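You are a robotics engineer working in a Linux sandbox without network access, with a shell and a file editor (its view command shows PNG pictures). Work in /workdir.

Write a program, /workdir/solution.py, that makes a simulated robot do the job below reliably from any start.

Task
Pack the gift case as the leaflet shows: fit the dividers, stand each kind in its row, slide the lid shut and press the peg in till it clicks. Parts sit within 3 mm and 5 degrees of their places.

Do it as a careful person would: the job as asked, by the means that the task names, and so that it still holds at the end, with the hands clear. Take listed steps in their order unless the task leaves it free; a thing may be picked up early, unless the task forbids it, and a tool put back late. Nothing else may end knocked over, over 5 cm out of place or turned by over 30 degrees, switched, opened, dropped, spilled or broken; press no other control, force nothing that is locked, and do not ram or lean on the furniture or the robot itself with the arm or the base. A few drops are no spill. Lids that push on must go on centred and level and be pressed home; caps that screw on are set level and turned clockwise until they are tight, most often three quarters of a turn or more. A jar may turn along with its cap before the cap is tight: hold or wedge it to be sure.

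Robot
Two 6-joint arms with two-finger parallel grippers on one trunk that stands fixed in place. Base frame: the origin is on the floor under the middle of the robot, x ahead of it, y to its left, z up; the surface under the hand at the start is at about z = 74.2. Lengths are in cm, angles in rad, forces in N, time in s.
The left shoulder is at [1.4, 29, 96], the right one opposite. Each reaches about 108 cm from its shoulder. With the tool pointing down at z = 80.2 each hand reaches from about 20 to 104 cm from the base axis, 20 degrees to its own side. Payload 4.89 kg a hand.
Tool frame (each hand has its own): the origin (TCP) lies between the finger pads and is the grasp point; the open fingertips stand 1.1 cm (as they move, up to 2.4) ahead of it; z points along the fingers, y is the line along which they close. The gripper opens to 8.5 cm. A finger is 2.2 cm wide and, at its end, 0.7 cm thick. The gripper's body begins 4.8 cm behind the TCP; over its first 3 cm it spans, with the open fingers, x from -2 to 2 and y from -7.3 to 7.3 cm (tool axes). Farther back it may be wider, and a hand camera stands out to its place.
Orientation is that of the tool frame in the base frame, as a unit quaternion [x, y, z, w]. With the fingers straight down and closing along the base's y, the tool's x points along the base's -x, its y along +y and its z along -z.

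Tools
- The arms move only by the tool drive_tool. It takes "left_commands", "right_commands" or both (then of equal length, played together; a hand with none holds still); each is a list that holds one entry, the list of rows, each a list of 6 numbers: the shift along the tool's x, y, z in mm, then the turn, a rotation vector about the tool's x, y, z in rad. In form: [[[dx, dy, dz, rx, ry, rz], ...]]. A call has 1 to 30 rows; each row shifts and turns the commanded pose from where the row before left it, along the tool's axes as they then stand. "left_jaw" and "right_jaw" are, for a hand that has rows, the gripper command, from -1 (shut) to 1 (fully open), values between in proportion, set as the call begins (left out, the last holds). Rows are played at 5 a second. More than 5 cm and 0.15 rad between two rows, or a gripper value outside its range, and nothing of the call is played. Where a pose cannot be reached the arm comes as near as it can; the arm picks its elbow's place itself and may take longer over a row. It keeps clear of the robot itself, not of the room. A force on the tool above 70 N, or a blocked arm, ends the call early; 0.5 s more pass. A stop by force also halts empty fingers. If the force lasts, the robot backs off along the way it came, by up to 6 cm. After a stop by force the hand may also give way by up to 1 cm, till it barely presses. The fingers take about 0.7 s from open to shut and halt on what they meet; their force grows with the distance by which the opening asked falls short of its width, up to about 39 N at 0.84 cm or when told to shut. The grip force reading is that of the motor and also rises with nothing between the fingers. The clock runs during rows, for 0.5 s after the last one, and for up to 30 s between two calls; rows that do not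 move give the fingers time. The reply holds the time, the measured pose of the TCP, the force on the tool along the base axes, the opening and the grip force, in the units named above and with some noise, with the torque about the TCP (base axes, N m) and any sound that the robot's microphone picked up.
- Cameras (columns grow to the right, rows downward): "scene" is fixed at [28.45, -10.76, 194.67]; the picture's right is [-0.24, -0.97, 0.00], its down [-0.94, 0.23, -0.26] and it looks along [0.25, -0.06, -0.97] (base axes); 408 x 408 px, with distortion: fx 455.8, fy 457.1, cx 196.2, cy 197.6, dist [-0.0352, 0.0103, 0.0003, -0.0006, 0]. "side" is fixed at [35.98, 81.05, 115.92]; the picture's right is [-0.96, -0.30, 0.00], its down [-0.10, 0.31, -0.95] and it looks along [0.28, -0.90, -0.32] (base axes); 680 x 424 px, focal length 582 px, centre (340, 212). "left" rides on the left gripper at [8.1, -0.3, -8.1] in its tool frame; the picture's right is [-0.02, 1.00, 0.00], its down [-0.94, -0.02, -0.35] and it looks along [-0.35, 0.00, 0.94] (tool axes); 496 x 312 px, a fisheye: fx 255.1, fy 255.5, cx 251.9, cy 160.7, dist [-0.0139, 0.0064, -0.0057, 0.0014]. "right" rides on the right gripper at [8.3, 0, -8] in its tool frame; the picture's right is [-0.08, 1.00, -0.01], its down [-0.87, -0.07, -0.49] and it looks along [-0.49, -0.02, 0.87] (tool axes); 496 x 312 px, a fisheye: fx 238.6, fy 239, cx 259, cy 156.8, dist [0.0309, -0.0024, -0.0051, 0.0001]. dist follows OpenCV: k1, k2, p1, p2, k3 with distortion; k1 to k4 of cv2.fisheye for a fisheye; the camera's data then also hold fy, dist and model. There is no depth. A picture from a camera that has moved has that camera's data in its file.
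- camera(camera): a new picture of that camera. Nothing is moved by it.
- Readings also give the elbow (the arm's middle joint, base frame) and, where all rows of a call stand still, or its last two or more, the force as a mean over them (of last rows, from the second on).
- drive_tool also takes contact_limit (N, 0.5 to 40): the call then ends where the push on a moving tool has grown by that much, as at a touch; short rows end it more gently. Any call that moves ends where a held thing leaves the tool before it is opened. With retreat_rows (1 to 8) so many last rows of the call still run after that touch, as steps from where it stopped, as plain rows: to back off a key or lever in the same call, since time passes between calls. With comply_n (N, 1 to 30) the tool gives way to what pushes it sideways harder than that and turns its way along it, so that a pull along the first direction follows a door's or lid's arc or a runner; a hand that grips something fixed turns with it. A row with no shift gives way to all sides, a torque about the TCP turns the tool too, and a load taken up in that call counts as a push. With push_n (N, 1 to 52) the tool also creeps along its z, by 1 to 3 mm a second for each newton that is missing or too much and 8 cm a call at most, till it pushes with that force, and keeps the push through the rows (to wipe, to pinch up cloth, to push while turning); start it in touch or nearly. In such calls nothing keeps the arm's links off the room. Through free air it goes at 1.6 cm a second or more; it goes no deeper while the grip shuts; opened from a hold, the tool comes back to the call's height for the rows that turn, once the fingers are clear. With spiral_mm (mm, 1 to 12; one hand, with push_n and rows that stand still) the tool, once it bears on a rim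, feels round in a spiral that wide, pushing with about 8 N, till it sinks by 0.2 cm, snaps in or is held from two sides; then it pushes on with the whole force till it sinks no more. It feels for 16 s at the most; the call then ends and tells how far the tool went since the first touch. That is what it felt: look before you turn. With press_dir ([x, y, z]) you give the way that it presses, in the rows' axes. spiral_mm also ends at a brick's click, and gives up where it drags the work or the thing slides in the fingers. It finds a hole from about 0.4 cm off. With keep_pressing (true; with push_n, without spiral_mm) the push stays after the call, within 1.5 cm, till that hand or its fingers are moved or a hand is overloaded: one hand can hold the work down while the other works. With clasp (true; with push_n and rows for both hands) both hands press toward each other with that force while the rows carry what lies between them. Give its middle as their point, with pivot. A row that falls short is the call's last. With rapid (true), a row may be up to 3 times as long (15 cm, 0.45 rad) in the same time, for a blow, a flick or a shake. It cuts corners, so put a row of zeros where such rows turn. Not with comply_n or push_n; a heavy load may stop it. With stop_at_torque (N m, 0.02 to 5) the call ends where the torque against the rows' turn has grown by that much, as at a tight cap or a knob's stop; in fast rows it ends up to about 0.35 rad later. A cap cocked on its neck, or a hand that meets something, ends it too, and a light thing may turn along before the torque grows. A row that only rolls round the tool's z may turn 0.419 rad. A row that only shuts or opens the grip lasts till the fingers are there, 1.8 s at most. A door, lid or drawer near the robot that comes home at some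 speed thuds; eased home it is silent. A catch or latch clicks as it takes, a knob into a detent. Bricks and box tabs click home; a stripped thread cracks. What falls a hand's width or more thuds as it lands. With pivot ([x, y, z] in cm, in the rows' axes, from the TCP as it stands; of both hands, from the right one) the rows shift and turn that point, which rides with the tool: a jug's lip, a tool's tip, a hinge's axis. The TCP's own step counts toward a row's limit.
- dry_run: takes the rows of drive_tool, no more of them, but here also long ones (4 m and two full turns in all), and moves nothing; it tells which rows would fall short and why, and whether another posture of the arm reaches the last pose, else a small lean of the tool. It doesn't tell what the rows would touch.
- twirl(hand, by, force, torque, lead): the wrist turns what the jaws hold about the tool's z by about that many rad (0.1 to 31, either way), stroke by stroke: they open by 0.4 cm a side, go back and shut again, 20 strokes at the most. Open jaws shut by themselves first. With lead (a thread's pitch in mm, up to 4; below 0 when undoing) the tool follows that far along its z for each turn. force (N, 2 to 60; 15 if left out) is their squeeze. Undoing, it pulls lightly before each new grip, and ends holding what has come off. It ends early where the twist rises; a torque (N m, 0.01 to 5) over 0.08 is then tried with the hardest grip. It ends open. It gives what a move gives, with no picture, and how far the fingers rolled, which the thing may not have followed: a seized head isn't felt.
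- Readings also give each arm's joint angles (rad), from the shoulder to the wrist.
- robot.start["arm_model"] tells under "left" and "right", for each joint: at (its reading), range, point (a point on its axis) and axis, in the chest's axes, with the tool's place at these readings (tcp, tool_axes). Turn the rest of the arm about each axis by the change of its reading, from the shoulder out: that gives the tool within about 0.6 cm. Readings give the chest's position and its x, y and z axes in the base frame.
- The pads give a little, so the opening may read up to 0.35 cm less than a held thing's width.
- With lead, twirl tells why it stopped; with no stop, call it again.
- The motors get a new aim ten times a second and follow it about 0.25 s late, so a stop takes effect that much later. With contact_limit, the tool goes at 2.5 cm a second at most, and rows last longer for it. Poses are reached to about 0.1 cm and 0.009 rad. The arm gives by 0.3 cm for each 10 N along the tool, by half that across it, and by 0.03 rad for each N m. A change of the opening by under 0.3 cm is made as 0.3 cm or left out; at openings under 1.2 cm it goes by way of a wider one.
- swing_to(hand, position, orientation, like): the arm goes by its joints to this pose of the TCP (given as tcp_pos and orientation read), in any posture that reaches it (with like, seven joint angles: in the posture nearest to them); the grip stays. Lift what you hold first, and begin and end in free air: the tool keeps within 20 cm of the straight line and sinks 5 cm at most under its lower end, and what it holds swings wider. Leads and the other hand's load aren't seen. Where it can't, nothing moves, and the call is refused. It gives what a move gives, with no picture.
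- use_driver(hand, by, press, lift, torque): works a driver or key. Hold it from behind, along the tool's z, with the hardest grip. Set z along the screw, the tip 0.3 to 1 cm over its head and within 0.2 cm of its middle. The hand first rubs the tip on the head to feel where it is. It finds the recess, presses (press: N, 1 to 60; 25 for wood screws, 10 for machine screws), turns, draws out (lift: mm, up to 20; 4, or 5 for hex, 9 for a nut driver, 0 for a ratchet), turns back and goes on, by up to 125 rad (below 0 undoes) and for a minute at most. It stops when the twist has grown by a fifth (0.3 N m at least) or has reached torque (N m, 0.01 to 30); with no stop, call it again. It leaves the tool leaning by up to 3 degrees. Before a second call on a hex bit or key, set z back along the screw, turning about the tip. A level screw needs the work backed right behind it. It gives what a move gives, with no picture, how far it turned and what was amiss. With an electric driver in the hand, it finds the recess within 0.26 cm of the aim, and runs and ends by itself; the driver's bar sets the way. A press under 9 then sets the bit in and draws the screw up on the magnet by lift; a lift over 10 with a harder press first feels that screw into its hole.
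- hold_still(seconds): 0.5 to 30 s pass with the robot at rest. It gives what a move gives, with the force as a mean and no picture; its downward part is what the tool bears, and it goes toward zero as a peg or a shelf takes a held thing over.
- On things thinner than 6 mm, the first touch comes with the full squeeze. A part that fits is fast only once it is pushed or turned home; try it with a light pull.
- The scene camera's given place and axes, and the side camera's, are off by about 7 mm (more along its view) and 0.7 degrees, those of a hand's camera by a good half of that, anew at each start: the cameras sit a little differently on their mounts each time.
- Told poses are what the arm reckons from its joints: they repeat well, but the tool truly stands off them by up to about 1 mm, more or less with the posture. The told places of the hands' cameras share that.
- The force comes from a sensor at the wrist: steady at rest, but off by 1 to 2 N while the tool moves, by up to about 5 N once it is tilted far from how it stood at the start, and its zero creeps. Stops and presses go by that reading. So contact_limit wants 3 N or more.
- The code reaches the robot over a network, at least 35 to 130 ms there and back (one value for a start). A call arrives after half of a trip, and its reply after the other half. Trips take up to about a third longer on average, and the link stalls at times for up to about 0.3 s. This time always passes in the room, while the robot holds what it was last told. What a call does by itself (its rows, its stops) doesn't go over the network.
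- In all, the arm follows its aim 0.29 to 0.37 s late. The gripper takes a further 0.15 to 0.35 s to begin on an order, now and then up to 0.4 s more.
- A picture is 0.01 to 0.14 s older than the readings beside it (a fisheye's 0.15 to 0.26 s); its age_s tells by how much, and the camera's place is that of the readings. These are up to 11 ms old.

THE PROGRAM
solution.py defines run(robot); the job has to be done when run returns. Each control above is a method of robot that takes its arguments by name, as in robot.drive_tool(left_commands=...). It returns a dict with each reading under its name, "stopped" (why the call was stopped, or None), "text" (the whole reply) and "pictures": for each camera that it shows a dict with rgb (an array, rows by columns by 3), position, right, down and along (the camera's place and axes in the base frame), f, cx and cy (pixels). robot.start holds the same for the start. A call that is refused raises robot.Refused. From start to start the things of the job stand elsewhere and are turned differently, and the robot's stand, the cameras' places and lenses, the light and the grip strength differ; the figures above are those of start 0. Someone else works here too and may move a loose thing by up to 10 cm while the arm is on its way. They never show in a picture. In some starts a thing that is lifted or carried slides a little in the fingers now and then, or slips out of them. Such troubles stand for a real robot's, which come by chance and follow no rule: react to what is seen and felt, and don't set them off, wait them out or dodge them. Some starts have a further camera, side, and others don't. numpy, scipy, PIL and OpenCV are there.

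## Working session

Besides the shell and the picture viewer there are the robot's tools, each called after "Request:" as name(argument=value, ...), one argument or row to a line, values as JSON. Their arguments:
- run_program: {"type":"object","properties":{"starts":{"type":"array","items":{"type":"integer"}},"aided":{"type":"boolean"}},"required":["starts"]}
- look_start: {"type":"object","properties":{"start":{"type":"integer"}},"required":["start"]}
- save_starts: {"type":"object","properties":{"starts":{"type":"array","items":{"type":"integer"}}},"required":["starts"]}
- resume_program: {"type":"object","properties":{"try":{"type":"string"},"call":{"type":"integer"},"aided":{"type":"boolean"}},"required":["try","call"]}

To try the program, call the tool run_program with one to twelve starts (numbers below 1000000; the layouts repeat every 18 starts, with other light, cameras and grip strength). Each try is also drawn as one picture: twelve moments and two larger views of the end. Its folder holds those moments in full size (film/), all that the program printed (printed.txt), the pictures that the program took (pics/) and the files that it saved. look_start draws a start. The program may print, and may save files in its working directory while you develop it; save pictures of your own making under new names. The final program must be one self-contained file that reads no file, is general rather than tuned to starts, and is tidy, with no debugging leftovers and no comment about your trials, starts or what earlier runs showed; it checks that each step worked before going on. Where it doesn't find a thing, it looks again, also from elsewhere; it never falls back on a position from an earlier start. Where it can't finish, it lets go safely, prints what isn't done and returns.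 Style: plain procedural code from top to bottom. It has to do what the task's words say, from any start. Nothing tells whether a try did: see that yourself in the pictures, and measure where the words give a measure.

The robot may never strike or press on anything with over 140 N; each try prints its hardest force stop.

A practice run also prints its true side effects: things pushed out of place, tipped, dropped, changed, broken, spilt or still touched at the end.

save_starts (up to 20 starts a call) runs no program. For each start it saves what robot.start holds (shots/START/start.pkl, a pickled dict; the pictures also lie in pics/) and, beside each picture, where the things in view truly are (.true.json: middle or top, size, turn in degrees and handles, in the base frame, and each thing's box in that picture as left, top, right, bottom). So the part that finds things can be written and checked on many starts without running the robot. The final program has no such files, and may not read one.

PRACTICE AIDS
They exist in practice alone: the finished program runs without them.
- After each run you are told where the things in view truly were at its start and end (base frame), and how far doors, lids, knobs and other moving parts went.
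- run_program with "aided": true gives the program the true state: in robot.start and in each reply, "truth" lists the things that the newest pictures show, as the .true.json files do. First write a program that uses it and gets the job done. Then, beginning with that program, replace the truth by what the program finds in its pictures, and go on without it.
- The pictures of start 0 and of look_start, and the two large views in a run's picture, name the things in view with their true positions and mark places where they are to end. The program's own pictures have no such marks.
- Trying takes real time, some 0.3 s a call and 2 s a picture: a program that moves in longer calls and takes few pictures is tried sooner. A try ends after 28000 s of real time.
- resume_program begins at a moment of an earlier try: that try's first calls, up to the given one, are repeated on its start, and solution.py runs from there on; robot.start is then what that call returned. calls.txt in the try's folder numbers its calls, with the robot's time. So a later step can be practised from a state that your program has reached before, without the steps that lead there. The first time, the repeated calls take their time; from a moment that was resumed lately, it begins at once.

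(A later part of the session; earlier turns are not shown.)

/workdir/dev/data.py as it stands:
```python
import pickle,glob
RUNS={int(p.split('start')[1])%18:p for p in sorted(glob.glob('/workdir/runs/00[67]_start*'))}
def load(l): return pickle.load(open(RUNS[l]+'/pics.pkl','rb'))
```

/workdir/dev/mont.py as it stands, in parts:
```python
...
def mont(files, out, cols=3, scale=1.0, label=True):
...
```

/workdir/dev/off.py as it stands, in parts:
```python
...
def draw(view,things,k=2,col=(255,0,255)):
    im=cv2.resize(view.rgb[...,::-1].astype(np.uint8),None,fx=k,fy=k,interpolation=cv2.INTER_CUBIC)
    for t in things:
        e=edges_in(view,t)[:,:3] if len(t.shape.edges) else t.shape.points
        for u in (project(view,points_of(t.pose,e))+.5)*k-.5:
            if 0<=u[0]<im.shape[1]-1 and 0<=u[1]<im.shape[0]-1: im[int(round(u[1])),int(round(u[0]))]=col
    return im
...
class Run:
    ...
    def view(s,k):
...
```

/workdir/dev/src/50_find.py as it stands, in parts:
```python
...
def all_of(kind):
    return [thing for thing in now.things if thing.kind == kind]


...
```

Request:
run_program(
  starts=[2,5,9,11,12,13,15,8],
  aided=true,
)

```text
start 2: the program ran to its end; ended at 1048 s after 549 calls; force stops 0; side effects: none; picture: runs/015_start2/film.png
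truly, at the start (base frame, cm): pine gift case middle [74.2, -7.0, 78.8], turned -90.0 degrees; long divider middle [76.2, 23.9, 76.3], turned 63.0 degrees; short divider middle [82.4, 20.8, 76.3], turned 63.0 degrees; long divider middle [79.3, 22.4, 76.3], turned 63.0 degrees; short divider middle [85.4, 19.2, 76.3], turned 63.0 degrees; small oil bottle middle [68.7, 23.7, 77.5], turned 39.0 degrees; small oil bottle middle [58.2, 27.2, 77.5], turned 169.0 degrees; small oil bottle middle [51.5, -20.1, 77.5], turned -19.0 degrees; small honey jar middle [54.9, -49.7, 77.2], turned -15.0 degrees; small honey jar middle [81.4, 38.9, 77.2], turned -136.0 degrees; small honey jar middle [51.5, -10.2, 77.2], turned 46.0 degrees; round paprika tin middle [64.4, 10.5, 77.2], turned -127.0 degrees; round paprika tin middle [57.9, 4.1, 77.2], turned -92.0 degrees; round paprika tin middle [47.0, -34.0, 77.2], turned -112.0 degrees; sliding lid middle [79.6, -39.8, 74.6], turned 51.0 degrees; red locking peg middle [61.5, -30.7, 74.1], turned 152.0 degrees
truly, at the end (base frame, cm): pine gift case middle [74.2, -6.9, 78.8], turned -90.0 degrees; long divider middle [77.5, -6.6, 76.5], turned 90.0 degrees; short divider middle [74.3, -3.0, 76.5], turned 0.0 degrees; long divider middle [70.9, -6.6, 76.5], turned 90.0 degrees; short divider middle [74.3, -10.2, 76.5], turned 0.0 degrees; small oil bottle middle [80.8, -6.5, 78.3], turned 24.0 degrees; small oil bottle middle [80.9, -13.7, 78.3], turned 104.0 degrees; small oil bottle middle [80.7, 0.6, 78.3], turned 10.0 degrees; small honey jar middle [74.3, -13.9, 78.0], turned 45.0 degrees; small honey jar middle [74.2, -6.5, 78.0], turned -136.0 degrees; small honey jar middle [74.3, 0.4, 78.0], turned -18.0 degrees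; round paprika tin middle [67.7, -6.7, 78.0], turned -77.0 degrees; round paprika tin middle [67.7, -13.8, 78.0], turned -22.0 degrees; round paprika tin middle [67.7, 0.6, 78.0], turned -153.0 degrees; sliding lid middle [74.3, -7.5, 84.3], turned -90.0 degrees; red locking peg middle [74.3, -18.2, 83.3], turned -78.0 degrees

start 5: the program ran to its end; ended at 1083 s after 581 calls; force stops 0; side effects: none; picture: runs/015_start5/film.png
truly, at the start (base frame, cm): pine gift case middle [78.3, -13.9, 80.2], turned 175.0 degrees; long divider middle [82.2, 17.5, 77.9], turned 89.0 degrees; short divider middle [88.7, 17.4, 77.9], turned 89.0 degrees; long divider middle [85.5, 17.5, 77.9], turned 89.0 degrees; short divider middle [91.9, 17.4, 77.9], turned 89.0 degrees; small oil bottle middle [73.7, 3.6, 78.9], turned -134.0 degrees; small oil bottle middle [74.3, 17.6, 78.9], turned 49.0 degrees; small oil bottle middle [57.8, -49.1, 78.9], turned -11.0 degrees; small honey jar middle [61.1, -33.9, 78.7], turned -149.0 degrees; small honey jar middle [54.3, -31.1, 78.7], turned 173.0 degrees; small honey jar middle [75.6, 28.9, 78.7], turned 45.0 degrees; round paprika tin middle [102.6, 5.6, 78.7], turned -180.0 degrees; round paprika tin middle [60.9, -2.1, 78.7], turned -37.0 degrees; round paprika tin middle [58.6, -22.5, 78.7], turned -97.0 degrees; sliding lid middle [88.8, -41.4, 76.3], turned 2.0 degrees; red locking peg middle [68.3, -40.0, 75.8], turned -105.0 degrees
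truly, at the end (base frame, cm): pine gift case middle [78.4, -13.9, 80.2], turned 175.0 degrees; long divider middle [79.0, -10.8, 78.1], turned 175.0 degrees; short divider middle [82.1, -14.1, 78.1], turned 85.0 degrees; long divider middle [78.4, -16.9, 78.1], turned 175.0 degrees; short divider middle [75.3, -13.5, 78.1], turned 85.0 degrees; small oil bottle middle [71.4, -19.5, 79.7], turned -151.0 degrees; small oil bottle middle [78.3, -20.1, 79.7], turned 93.0 degrees; small oil bottle middle [84.9, -20.5, 79.7], turned -66.0 degrees; small honey jar middle [72.1, -13.4, 79.5], turned -149.0 degrees; small honey jar middle [85.5, -14.5, 79.5], turned 138.0 degrees; small honey jar middle [78.8, -14.0, 79.5], turned 25.0 degrees; round paprika tin middle [79.2, -7.8, 79.5], turned -89.0 degrees; round paprika tin middle [72.5, -7.1, 79.5], turned -92.0 degrees; round paprika tin middle [85.9, -8.4, 79.5], turned -51.0 degrees; sliding lid middle [77.9, -13.9, 85.4], turned 175.0 degrees; red locking peg middle [67.9, -13.0, 84.5], turned -147.0 degrees

start 9: the program ran to its end; ended at 590 s after 318 calls; force stops 0; side effects: none; picture: runs/015_start9/film.png
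truly, at the start (base frame, cm): pine gift case middle [89.4, 7.5, 80.1], turned 15.0 degrees; long divider middle [88.8, 38.1, 77.6], turned 75.0 degrees; short divider middle [95.3, 36.4, 77.6], turned 75.0 degrees; long divider middle [92.1, 37.2, 77.6], turned 75.0 degrees; short divider middle [98.5, 35.5, 77.6], turned 75.0 degrees; small oil bottle middle [71.2, -33.5, 78.7], turned 22.0 degrees; small oil bottle middle [81.2, -13.0, 78.7], turned -121.0 degrees; small oil bottle middle [73.7, -18.0, 78.7], turned -101.0 degrees; small honey jar middle [73.7, -9.5, 78.5], turned -52.0 degrees; small honey jar middle [76.6, 39.4, 78.5], turned -1.0 degrees; small honey jar middle [67.2, 27.1, 78.5], turned -173.0 degrees; round paprika tin middle [63.1, 38.8, 78.5], turned -115.0 degrees; round paprika tin middle [68.7, 2.0, 78.5], turned -121.0 degrees; round paprika tin middle [73.6, 54.0, 78.5], turned 153.0 degrees; sliding lid middle [104.8, -26.1, 76.0], turned -30.0 degrees; red locking peg middle [85.2, -25.0, 75.5], turned -66.0 degrees
truly, at the end (base frame, cm): pine gift case middle [86.9, 7.2, 80.1], turned -52.0 degrees; long divider middle [84.2, 5.5, 77.8], turned -52.0 degrees; short divider middle [84.6, 10.2, 77.8], turned 38.0 degrees; long divider middle [89.3, 9.4, 77.8], turned -52.0 degrees; short divider middle [94.0, 39.8, 76.7], turned 76.0 degrees; small oil bottle middle [71.2, -33.5, 78.7], turned 22.0 degrees; small oil bottle middle [81.2, -13.0, 78.7], turned -121.0 degrees; small oil bottle middle [73.7, -18.0, 78.7], turned -101.0 degrees; small honey jar middle [73.7, -9.5, 78.5], turned -52.0 degrees; small honey jar middle [76.6, 39.4, 78.5], turned -1.0 degrees; small honey jar middle [67.2, 27.1, 78.5], turned -173.0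 degrees; round paprika tin middle [63.1, 38.8, 78.5], turned -115.0 degrees; round paprika tin middle [68.7, 2.0, 78.5], turned -121.0 degrees; round paprika tin middle [73.6, 54.0, 78.5], turned 153.0 degrees; sliding lid middle [104.8, -26.1, 76.0], turned -30.0 degrees; red locking peg middle [85.2, -25.0, 75.5], turned -66.0 degrees
Stopped: the dividers are not where they were. Not done: short divider, bottle, jar, tin, lid, peg.

start 11: the program ran to its end; ended at 561 s after 190 calls; force stops 0; side effects: none; picture: runs/015_start11/film.png
truly, at the start (base frame, cm): pine gift case middle [69.0, 1.1, 79.8], turned -80.0 degrees; long divider middle [72.4, 34.0, 77.4], turned 88.0 degrees; short divider middle [79.2, 33.7, 77.4], turned 88.0 degrees; long divider middle [75.8, 33.8, 77.4], turned -92.0 degrees; short divider middle [82.5, 33.6, 77.4], turned 88.0 degrees; small oil bottle middle [51.3, 14.4, 78.4], turned 35.0 degrees; small oil bottle middle [51.2, 40.4, 78.4], turned -84.0 degrees; small oil bottle middle [59.8, -31.8, 78.4], turned -160.0 degrees; small honey jar middle [84.1, 14.6, 78.2], turned -18.0 degrees; small honey jar middle [71.9, -42.8, 78.2], turned 39.0 degrees; small honey jar middle [55.0, 26.8, 78.2], turned 60.0 degrees; round paprika tin middle [64.3, 19.3, 78.2], turned 37.0 degrees; round paprika tin middle [54.7, -15.6, 78.2], turned 123.0 degrees; round paprika tin middle [57.9, -23.8, 78.2], turned -135.0 degrees; sliding lid middle [99.8, -22.4, 75.7], turned -73.0 degrees; red locking peg middle [68.1, -18.3, 75.2], turned -33.0 degrees
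truly, at the end (base frame, cm): pine gift case middle [69.0, 1.1, 79.8], turned -80.0 degrees; long divider middle [72.4, 34.0, 77.4], turned 88.0 degrees; short divider middle [79.2, 33.7, 77.4], turned 88.0 degrees; long divider middle [75.8, 33.8, 77.4], turned -92.0 degrees; short divider middle [82.5, 33.6, 77.4], turned 88.0 degrees; small oil bottle middle [51.3, 14.4, 78.4], turned 35.0 degrees; small oil bottle middle [51.2, 40.4, 78.4], turned -84.0 degrees; small oil bottle middle [59.8, -31.8, 78.4], turned -160.0 degrees; small honey jar middle [84.1, 14.6, 78.2], turned -18.0 degrees; small honey jar middle [71.9, -42.8, 78.2], turned 39.0 degrees; small honey jar middle [55.0, 26.8, 78.2], turned 60.0 degrees; round paprika tin middle [64.3, 19.3, 78.2], turned 37.0 degrees; round paprika tin middle [54.7, -15.6, 78.2], turned 123.0 degrees; round paprika tin middle [57.9, -23.8, 78.2], turned -135.0 degrees; sliding lid middle [99.8, -22.4, 75.7], turned -73.0 degrees; red locking peg middle [68.1, -18.3, 75.2], turned -33.0 degrees
Stopped: no hand can take a long divider to its place. Not done: long divider, short divider, bottle, jar, tin, lid, peg.

start 12: the program ran to its end; ended at 1195 s after 669 calls; force stops 0; side effects: none; picture: runs/015_start12/film.png
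truly, at the start (base frame, cm): pine gift case middle [80.5, 8.2, 80.1], turned 111.0 degrees; long divider middle [65.1, 42.1, 77.6], turned 94.0 degrees; short divider middle [72.0, 42.6, 77.6], turned 94.0 degrees; long divider middle [68.5, 42.4, 77.6], turned 94.0 degrees; short divider middle [75.4, 42.9, 77.6], turned 94.0 degrees; small oil bottle middle [50.1, 33.7, 78.7], turned 54.0 degrees; small oil bottle middle [61.3, 22.1, 78.7], turned 15.0 degrees; small oil bottle middle [57.0, 38.8, 78.7], turned 32.0 degrees; small honey jar middle [62.7, 4.9, 78.5], turned -63.0 degrees; small honey jar middle [47.2, 47.9, 78.5], turned -39.0 degrees; small honey jar middle [53.8, 12.7, 78.5], turned 13.0 degrees; round paprika tin middle [69.6, -8.4, 78.5], turned 4.0 degrees; round paprika tin middle [58.1, -0.3, 78.5], turned 165.0 degrees; round paprika tin middle [68.2, -34.7, 78.5], turned 104.0 degrees; sliding lid middle [95.8, -22.3, 75.9], turned -94.0 degrees; red locking peg middle [76.5, -11.1, 75.4], turned -147.0 degrees
truly, at the end (base frame, cm): pine gift case middle [80.7, 8.1, 80.1], turned 111.0 degrees; long divider middle [83.9, 8.9, 77.8], turned 111.0 degrees; short divider middle [82.1, 4.4, 77.8], turned 21.0 degrees; long divider middle [77.7, 6.6, 77.8], turned 111.0 degrees; short divider middle [79.5, 11.1, 77.8], turned 21.0 degrees; small oil bottle middle [77.2, -1.3, 79.5], turned 55.0 degrees; small oil bottle middle [74.7, 5.4, 79.5], turned 31.0 degrees; small oil bottle middle [72.0, 12.2, 79.5], turned 8.0 degrees; small honey jar middle [80.8, 7.7, 79.3], turned -62.0 degrees; small honey jar middle [83.4, 1.0, 79.3], turned -103.0 degrees; small honey jar middle [78.2, 14.5, 79.3], turned 14.0 degrees; round paprika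 tin middle [84.3, 16.7, 79.3], turned 70.0 degrees; round paprika tin middle [89.4, 3.5, 79.3], turned 146.0 degrees; round paprika tin middle [87.0, 10.2, 79.3], turned 124.0 degrees; sliding lid middle [80.5, 8.7, 85.6], turned 111.0 degrees; red locking peg middle [76.6, 18.5, 84.6], turned 81.0 degrees

start 13: the program ran to its end; ended at 482 s after 237 calls; force stops 0; side effects: none; picture: runs/015_start13/film.png
truly, at the start (base frame, cm): pine gift case middle [79.8, -11.6, 79.6], turned -114.0 degrees; long divider middle [86.8, 14.8, 76.9], turned 67.0 degrees; short divider middle [93.5, 11.9, 76.9], turned 67.0 degrees; long divider middle [90.1, 13.4, 76.9], turned 67.0 degrees; short divider middle [96.9, 10.5, 76.9], turned 67.0 degrees; small oil bottle middle [60.2, -44.2, 78.1], turned 75.0 degrees; small oil bottle middle [59.7, -18.6, 78.1], turned 82.0 degrees; small oil bottle middle [100.0, -14.9, 78.1], turned -57.0 degrees; small honey jar middle [59.2, -35.8, 77.8], turned -75.0 degrees; small honey jar middle [98.7, -30.0, 77.8], turned -110.0 degrees; small honey jar middle [67.2, -26.5, 77.8], turned 96.0 degrees; round paprika tin middle [76.1, 11.5, 77.8], turned -14.0 degrees; round paprika tin middle [76.8, 20.6, 77.8], turned -124.0 degrees; round paprika tin middle [79.1, 34.8, 77.8], turned -158.0 degrees; sliding lid middle [90.0, -50.6, 75.1], turned -131.0 degrees; red locking peg middle [59.5, -56.8, 74.6], turned 140.0 degrees
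truly, at the end (base frame, cm): pine gift case middle [77.5, -11.9, 79.6], turned -92.0 degrees; long divider middle [86.8, 14.8, 76.9], turned 67.0 degrees; short divider middle [93.5, 11.9, 76.9], turned 67.0 degrees; long divider middle [90.1, 13.4, 76.9], turned 67.0 degrees; short divider middle [96.9, 10.5, 76.9], turned 67.0 degrees; small oil bottle middle [60.2, -44.2, 78.1], turned 75.0 degrees; small oil bottle middle [59.7, -18.6, 78.1], turned 82.0 degrees; small oil bottle middle [100.0, -14.9, 78.1], turned -57.0 degrees; small honey jar middle [59.2, -35.8, 77.8], turned -75.0 degrees; small honey jar middle [98.7, -30.0, 77.8], turned -110.0 degrees; small honey jar middle [65.0, 9.9, 77.8], turned 93.0 degrees; round paprika tin middle [76.1, 11.5, 77.8], turned -14.0 degrees; round paprika tin middle [76.8, 20.6, 77.8], turned -124.0 degrees; round paprika tin middle [79.1, 34.8, 77.8], turned -158.0 degrees; sliding lid middle [90.0, -50.6, 75.1], turned -131.0 degrees; red locking peg middle [59.5, -56.8, 74.6], turned 140.0 degrees
Stopped: no hand can take a long divider to its place. Not done: long divider, short divider, bottle, jar, tin, lid, peg.

start 15: the program ran to its end; ended at 1349 s after 705 calls; force stops 0; side effects: none; picture: runs/015_start15/film.png
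truly, at the start (base frame, cm): pine gift case middle [83.3, -14.7, 79.6], turned -3.0 degrees; long divider middle [87.5, 10.0, 77.1], turned 71.0 degrees; short divider middle [94.1, 7.7, 77.1], turned 71.0 degrees; long divider middle [90.8, 8.9, 77.1], turned 71.0 degrees; short divider middle [97.4, 6.5, 77.1], turned 71.0 degrees; small oil bottle middle [91.3, 27.9, 78.2], turned -97.0 degrees; small oil bottle middle [62.6, -12.4, 78.2], turned -130.0 degrees; small oil bottle middle [68.6, -33.1, 78.2], turned 150.0 degrees; small honey jar middle [66.3, 15.4, 77.9], turned -85.0 degrees; small honey jar middle [58.0, -23.2, 77.9], turned -39.0 degrees; small honey jar middle [75.5, 3.8, 77.9], turned 62.0 degrees; round paprika tin middle [63.1, -41.7, 77.9], turned 22.0 degrees; round paprika tin middle [64.1, 0.2, 77.9], turned -117.0 degrees; round paprika tin middle [59.3, -54.2, 77.9], turned 141.0 degrees; sliding lid middle [84.7, -50.8, 75.3], turned -169.0 degrees; red locking peg middle [59.4, -34.1, 74.8], turned 151.0 degrees
truly, at the end (base frame, cm): pine gift case middle [75.6, -12.4, 79.6], turned -60.0 degrees; long divider middle [72.6, -13.8, 77.3], turned -60.0 degrees; short divider middle [73.6, -9.0, 77.3], turned 30.0 degrees; long divider middle [78.4, -10.5, 77.3], turned -60.0 degrees; short divider middle [77.2, -15.3, 77.3], turned 30.0 degrees; small oil bottle middle [81.4, -8.8, 79.0], turned -92.0 degrees; small oil bottle middle [84.9, -15.1, 79.0], turned -174.0 degrees; small oil bottle middle [77.7, -2.5, 79.0], turned 166.0 degrees; small honey jar middle [75.6, -12.1, 78.8], turned -84.0 degrees; small honey jar middle [71.9, -5.8, 78.8], turned -85.0 degrees; small honey jar middle [79.2, -18.4, 78.8], turned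 62.0 degrees; round paprika tin middle [66.0, -9.1, 78.8], turned 68.0 degrees; round paprika tin middle [69.7, -15.5, 78.8], turned 166.0 degrees; round paprika tin middle [73.4, -21.8, 78.8], turned -153.0 degrees; sliding lid middle [75.9, -12.9, 85.2], turned -60.0 degrees; red locking peg middle [81.4, -22.3, 84.2], turned 137.0 degrees

start 8: the program ran to its end; ended at 1034 s after 576 calls; force stops 0; side effects: none; picture: runs/015_start8/film.png
truly, at the start (base frame, cm): pine gift case middle [67.1, 0.6, 78.8], turned -99.0 degrees; long divider middle [72.5, 28.5, 76.5], turned 82.0 degrees; short divider middle [78.8, 27.6, 76.5], turned 82.0 degrees; long divider middle [75.7, 28.0, 76.5], turned 82.0 degrees; short divider middle [82.0, 27.1, 76.5], turned 82.0 degrees; small oil bottle middle [51.0, 27.3, 77.6], turned 9.0 degrees; small oil bottle middle [50.8, 3.6, 77.6], turned -24.0 degrees; small oil bottle middle [57.5, 41.2, 77.6], turned -11.0 degrees; small honey jar middle [48.3, -20.2, 77.3], turned -140.0 degrees; small honey jar middle [58.9, 18.4, 77.3], turned 104.0 degrees; small honey jar middle [59.4, 30.8, 77.3], turned 155.0 degrees; round paprika tin middle [42.8, -36.2, 77.3], turned -147.0 degrees; round paprika tin middle [85.9, 5.7, 77.3], turned 4.0 degrees; round paprika tin middle [46.3, -27.5, 77.3], turned -175.0 degrees; sliding lid middle [75.0, -41.2, 74.9], turned -63.0 degrees; red locking peg middle [53.2, -31.2, 74.5], turned -9.0 degrees
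truly, at the end (base frame, cm): pine gift case middle [67.2, 0.7, 78.8], turned -99.0 degrees; long divider middle [64.2, 1.4, 76.7], turned 81.0 degrees; short divider middle [67.7, 4.2, 76.7], turned -9.0 degrees; long divider middle [70.2, 0.5, 76.7], turned 81.0 degrees; short divider middle [66.7, -2.3, 76.7], turned -9.0 degrees; small oil bottle middle [74.3, 6.5, 78.3], turned 50.0 degrees; small oil bottle middle [72.3, -6.4, 78.3], turned -77.0 degrees; small oil bottle middle [73.2, 0.1, 78.3], turned -15.0 degrees; small honey jar middle [68.2, 7.6, 78.1], turned -78.0 degrees; small honey jar middle [66.2, -5.5, 78.1], turned 100.0 degrees; small honey jar middle [67.3, 1.0, 78.1], turned 147.0 degrees; round paprika tin middle [62.1, 8.6, 78.1], turned 163.0 degrees; round paprika tin middle [61.2, 1.9, 78.1], turned -4.0 degrees; round paprika tin middle [60.2, -4.7, 78.1], turned -87.0 degrees; sliding lid middle [67.1, 0.1, 83.9], turned -99.0 degrees; red locking peg middle [53.2, -31.2, 74.5], turned -9.0 degrees
Stopped: the peg can't be brought within reach. Not done: peg.
```

```bash
cd /workdir; for s in 2 5 12 15 8; do echo "== $s"; grep -E "TROUBLE|STOP|SOUND|HUNT|pressed|Trace|END" runs/015_start$s/log.txt | cut -c1-170 | head -12; grep PLACED runs/015_start$s/log.txt | awk '{printf "%s%s ", substr($3,1,1), $NF}'; echo; done; echo == 9; sed -n '/PLACED short/,$p' runs/015_start9/log.txt | cut -c1-200 | head -16
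```

```text
== 2
1038.4    SOUND heard snap
1044.4   pressed -0.09 1
1048.3 END cpu 134.86
l0.03 l0.02 s0.02 s0.01 b0.10 b0.12 b0.10 j0.20 j0.06 j0.12 t0.09 t0.12 t0.09 l0.12 
== 5
 412.3 !! TROUBLE the bottle is not where it was (pic 43)
1072.7    SOUND heard snap
1078.8   pressed -0.06 1
1082.7 END cpu 142.91
l0.03 l0.03 s0.03 s0.05 b0.15 b0.08 b0.07 j0.05 j0.11 j0.08 t0.13 t0.08 t0.08 l0.07 
== 12
 987.4 !! TROUBLE the lid does not slide (pic 91)
1065.6 !! TROUBLE the fingers ran into something at the peg (pic 98)
1185.0    SOUND heard snap
1190.9   pressed -0.03 1
1195.1 END cpu 129.00
l0.25 l0.02 l0.05 s0.05 s0.07 b0.00 b0.12 b0.06 j0.25 j0.04 j0.06 j0.11 t0.15 t0.20 t0.07 l0.08 
== 15
 959.0    STOP stopped in row 3 (right hand): the held thing left the tool; the commanded pose is now the measured one [-0.8  1.5  0.8]
 967.3 !! TROUBLE the tin has slipped out of the fingers (pic 77)
1304.3    SOUND heard snap
1310.2   pressed -0.06 1
1348.5 END cpu 167.27
l0.00 l0.02 s0.00 s0.02 b0.08 b0.12 b0.14 j0.10 j0.12 j0.13 t0.08 t0.06 t0.27 t0.04 l0.04 
== 8
 667.0 !! TROUBLE the tin is not where it was (pic 63)
 916.6 !! TROUBLE the peg can't be brought within reach (pic 82)
 926.0 !! TROUBLE the peg can't be brought within reach (pic 84)
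 940.1 !! TROUBLE the peg can't be brought within reach (pic 86)
 952.4 !! TROUBLE the peg can't be brought within reach (pic 88)
 966.4 !! TROUBLE the peg can't be brought within reach (pic 90)
 978.9 !! TROUBLE the peg can't be brought within reach (pic 92)
 992.9 !! TROUBLE the peg can't be brought within reach (pic 94)
1007.0 !! TROUBLE the peg can't be brought within reach (pic 96)
1021.0 !! TROUBLE the peg can't be brought within reach (pic 98)
1033.5 !! TROUBLE the peg can't be brought within reach (pic 100)
1033.5 END cpu 165.72
l0.06 l0.02 s0.04 s0.00 b0.14 b0.19 b0.11 j0.04 j0.11 j0.11 t0.10 t0.05 t0.03 l0.11 
== 9
 406.4 PLACED short divider 0.02
 411.4   dividers pic 41 s 2.87 err [-0.03 -0.08  0.07] yaw 0.
 411.4 FETCH short divider [98.47 35.42]
 418.2   locate short divider left pic 42 True 1.97 err [ 0.02 -0.09  0.07] yaw -0.1 tilt 0.0/0
 424.2   locate short divider left pic 43 True 2.07 err [ 0.01 -0.09  0.07] yaw -0.1 tilt 0.0/0
 431.3  fetched short divider left cost 2.82 w 0.29 0.28 slack 2.40 hold [-2.42 -0.    4.56] lean 0.40
 431.3    STOP stopped in row 3 (left hand): the held thing left the tool; the commanded pose is now the measured one [0.3 0.4 0.3]
 432.8 !! TROUBLE the left hand was stopped on its way: stopped in row 3 (left hand): the held thing left the tool; the commanded pose is now the measured one (pic 43)
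 432.8 !! TROUBLE the short divider has slipped out of the fingers (pic 43)
 437.2   case left pic 44 0.99 err [-0.    0.01 -0.03] yaw -0.2 tilt 0.0/0
 443.3 survey pic 45 case(87,7|1.0) rack(94,37|2.1) lid(105,-26|4.0) leaf(110,17|2.8) jar(74,-9|3.2) tin(63,39|3.2) tin(69,2|3.2) tin(74,54|3.0) jar(67,27|3.0) bott(74,-18|2.8) jar(77,39|2.7) bott(71,
 453.6   dividers pic 46 s 2.40 err [ 1.12  0.75 -1.33] yaw 0.
 453.6 DRAG rack [-2.5  2.5] 0.00
 478.6 !! TROUBLE the dividers are not where they were (pic 47)
 483.9   case left pic 48 0.91 err [ 0.   -0.   -0.03] yaw -0.2 tilt 0.0/0
 490.1 survey pic 49 case(87,7|0.9) lid(105,-26|4.0) leaf(110,17|2.8) jar(74,-9|3.2) tin(69,2|3.2) tin(63,39|3.2) tin(74,54|3.0) jar(67,27|3.0) bott(74,-18|2.8) jar(77,39|2.7) bott(71,-33|2.6) bott(81
```

```bash
cd /workdir && head -9 runs/015_start11/log.txt | cut -c1-420; echo; head -22 runs/015_start13/log.txt | cut -c1-200 | tail -19
```

```text
  11.2 survey pic 1 case(67,2|2.1) lid(97,-20|3.4) leaf(100,20|3.0) rack(75,34|1.9) long(80,34|10.7) long(77,34|10.7) long(73,34|10.7) long(70,34|10.7) jar(70,-41|3.3) tin(53,-14|3.2) tin(56,-22|3.2) jar(53,27|3.0) tin(62,20|3.0) bott(58,-30|2.8) bott(49,15|2.5) bott(49,41|2.5) jar(82,16|2.5) peg(65,-18|3.0) clut(67,-30|3.0) clut(115,-38|10.0) missing []
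 126.2 calibrated 0.9834 74.22 0.90 [-0.02 -0.04  0.01] [0.01 0.03 0.02] err [-0.01 -0.   -0.07] yaw 0.2 tilt 0.0/0 [ 0.36 -0.2  -0.58 -0.06  0.18  0.34] [ 0.26 -0.13 -0.21  0.02 -0.09  0.06]
 127.6 survey pic 17 case(69,1|0.9) lid(100,-22|3.9) leaf(103,20|3.0) rack(78,34|2.0) long(83,34|10.7) long(79,34|10.7) long(76,34|10.7) long(72,34|10.7) jar(72,-42|3.3) tin(55,-15|3.3) tin(58,-24|3.3) tin(64,19|3.1) jar(55,27|3.1) bott(60,-32|2.9) bott(51,15|2.6) jar(84,15|2.5) bott(51,40|2.5) peg(67,-20|3.0) clut(58,-3|14.0) clut(69,-31|3.0) clut(118,-40|10.3) missing []
 137.1   case left pic 18 0.96 err [ 0.01 -0.   -0.07] yaw 0.1 tilt 0.0/0
 142.5   dividers pic 19 s 2.81 err [-0.09  0.   -0.1 ] yaw -0 l 2.71 err [-0.05 -0.   -0.1 ] yaw 0. l 2.51 err [-0.08  0.04 -0.1 ] yaw -0 s 2.42 err [-0.04  0.01 -0.1 ] yaw -0
 142.5 !! TROUBLE no hand can take a long divider to its place (pic 19)
 169.7   case left pic 20 0.97 err [-0.01  0.01 -0.07] yaw 0.1 tilt 0.0/0
 175.4 survey pic 21 case(69,1|1.0) rack(77,34|2.0) shor(79,34|2.8) long(72,34|2.7) long(76,34|2.5) shor(82,34|2.4) lid(100,-22|3.9) leaf(103,20|3.0) jar(72,-42|3.3) tin(55,-15|3.3) tin(58,-24|3.2) jar(55,27|3.1) tin(64,19|3.0) bott(60,-32|2.8) bott(51,15|2.5) jar(84,15|2.5) bott(51,40|2.5) peg(67,-20|3.0) clut(58,-3|14.7) clut(69,-31|3.0) clut(118,-40|10.3) missing []
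 184.5   dividers pic 22 s 3.16 err [-0.07  0.02 -0.1 ] yaw -0 s 2.76 err [ 0.01 -0.   -0.1 ] yaw -0 l 2.67 err [-0.04 -0.02 -0.1 ] yaw -0 l 2.55 err [-0.06  0.04 -0.1 ] yaw -0

 137.2   case right pic 18 0.94 err [ 0.04  0.01 -0.07] yaw 0.0 tilt 0.0/0
 137.2 DRAG case [-2.5 -0. ] 22.92
 137.2 FETCH jar [ 67.3  -26.41]
 148.4   locate bottle right pic 19 True 2.13 err [-0.02  0.03 -0.01] tilt 0.0/0
 148.4   locate jar right pic 19 True 2.24 err [ 0.03 -0.01  0.01] tilt 0.0/0
 153.6   locate bottle right pic 20 True 2.31 err [ 0.01  0.04 -0.01] tilt 0.0/0
 153.6   locate jar right pic 20 True 2.17 err [0.02 0.02 0.01] tilt 0.0/0
 160.6  fetched jar right cost 0.53 w 4.56 4.56 slack 2.40 hold [-0.    0.    9.34] lean 0.00
 160.6 SET DOWN [65. 10.]
 176.4   lower 0.17 [ 0.9 -0.6 -2.6] [0.08 0.16 0.03]
 204.7   case right pic 21 0.93 err [ 0.05  0.04 -0.07] yaw -0.0 tilt 0.0/0
 210.2 survey pic 22 case(78,-12|0.9) rack(92,13|2.2) long(97,11|10.7) long(94,13|10.7) long(91,14|10.7) long(87,16|10.7) lid(90,-50|4.1) leaf(106,17|3.0) jar(59,-36|3.4) jar(65,10|3.3) jar(99,-30|3.0
 219.5   dividers pic 23 s 2.85 err [-0.01  0.07  0.  ] yaw 0. l 2.84 err [-0.03  0.03  0.  ] yaw 0. s 2.74 err [-0.02  0.09  0.  ] yaw 0. l 2.69 err [0.05 0.05 0.  ] yaw 0.2 t
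 219.5 !! TROUBLE no hand can take a long divider to its place (pic 23)
 228.8   case left pic 24 0.95 err [ 0.03  0.05 -0.07] yaw -0.1 tilt 0.0/0
 234.8 survey pic 25 case(78,-12|0.9) rack(92,13|2.2) shor(93,12|2.9) long(87,15|2.8) shor(97,11|2.7) long(90,13|2.7) lid(90,-50|4.1) leaf(106,17|3.0) jar(59,-36|3.4) jar(65,10|3.3) jar(99,-30|3.0) ti
 243.4   case right pic 26 0.98 err [ 0.03  0.01 -0.07] yaw 0.0 tilt 0.0/0
 254.4   dividers pic 27 s 3.30 err [-0.04  0.06  0.  ] yaw 0. s 3.19 err [-0.05  0.09  0.  ] yaw 0. l 2.73 err [-0.04  0.05  0.  ] yaw 0. l 2.61 err [0.04 0.08 0.  ] yaw 0.1 t
 254.4 !! TROUBLE no hand can take a long divider to its place (pic 27)
```

```bash
cd /workdir && cat > dev/t22.py <<'E'
exec(open('/workdir/dev/off.py').read())
R=Run('015_start11'); v=R.view(21); a=draw(v,all_of('clutter'),1); b=np.uint8(255*np.dstack([v.tints['table']]*3))
R=Run('015_start9'); v=R.view(46); c=draw(v,[],1); print([(t['name'],t['centre'],t['tilt'],t['foot_top_z']) for t in R.truth if 'div' in t['name']])
v=R.view(43); d=draw(v,[],1)
mont([cv2.resize(x,None,fx=1.5,fy=1.5) for x in (a,b,c,d)],'v/a.png',2)
E
python3 dev/t22.py; grep -n -B4 -A2 -E " 43[12]\.[0-9]" runs/015_start9/calls.txt | cut -c1-200 | head -12
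```

```text
[('long divider', [84.2, 5.5, 77.8], 0, [75.4, 80.3]), ('short divider', [84.6, 10.2, 77.8], 0, [75.4, 80.3]), ('long divider', [89.3, 9.4, 77.8], 0, [75.4, 80.3]), ('short divider', [99.0, 35.5, 79.0], 0, [76.6, 81.5])]
232-232 424.3 s camera
233-233 425.5 s drive_tool
234-234 428.3 s drive_tool
235-235 429.9 s drive_tool
236:236 431.3 s drive_tool
237:237 432.8 s drive_tool
238-238 435.0 s drive_tool
239-239 436.0 s drive_tool
```

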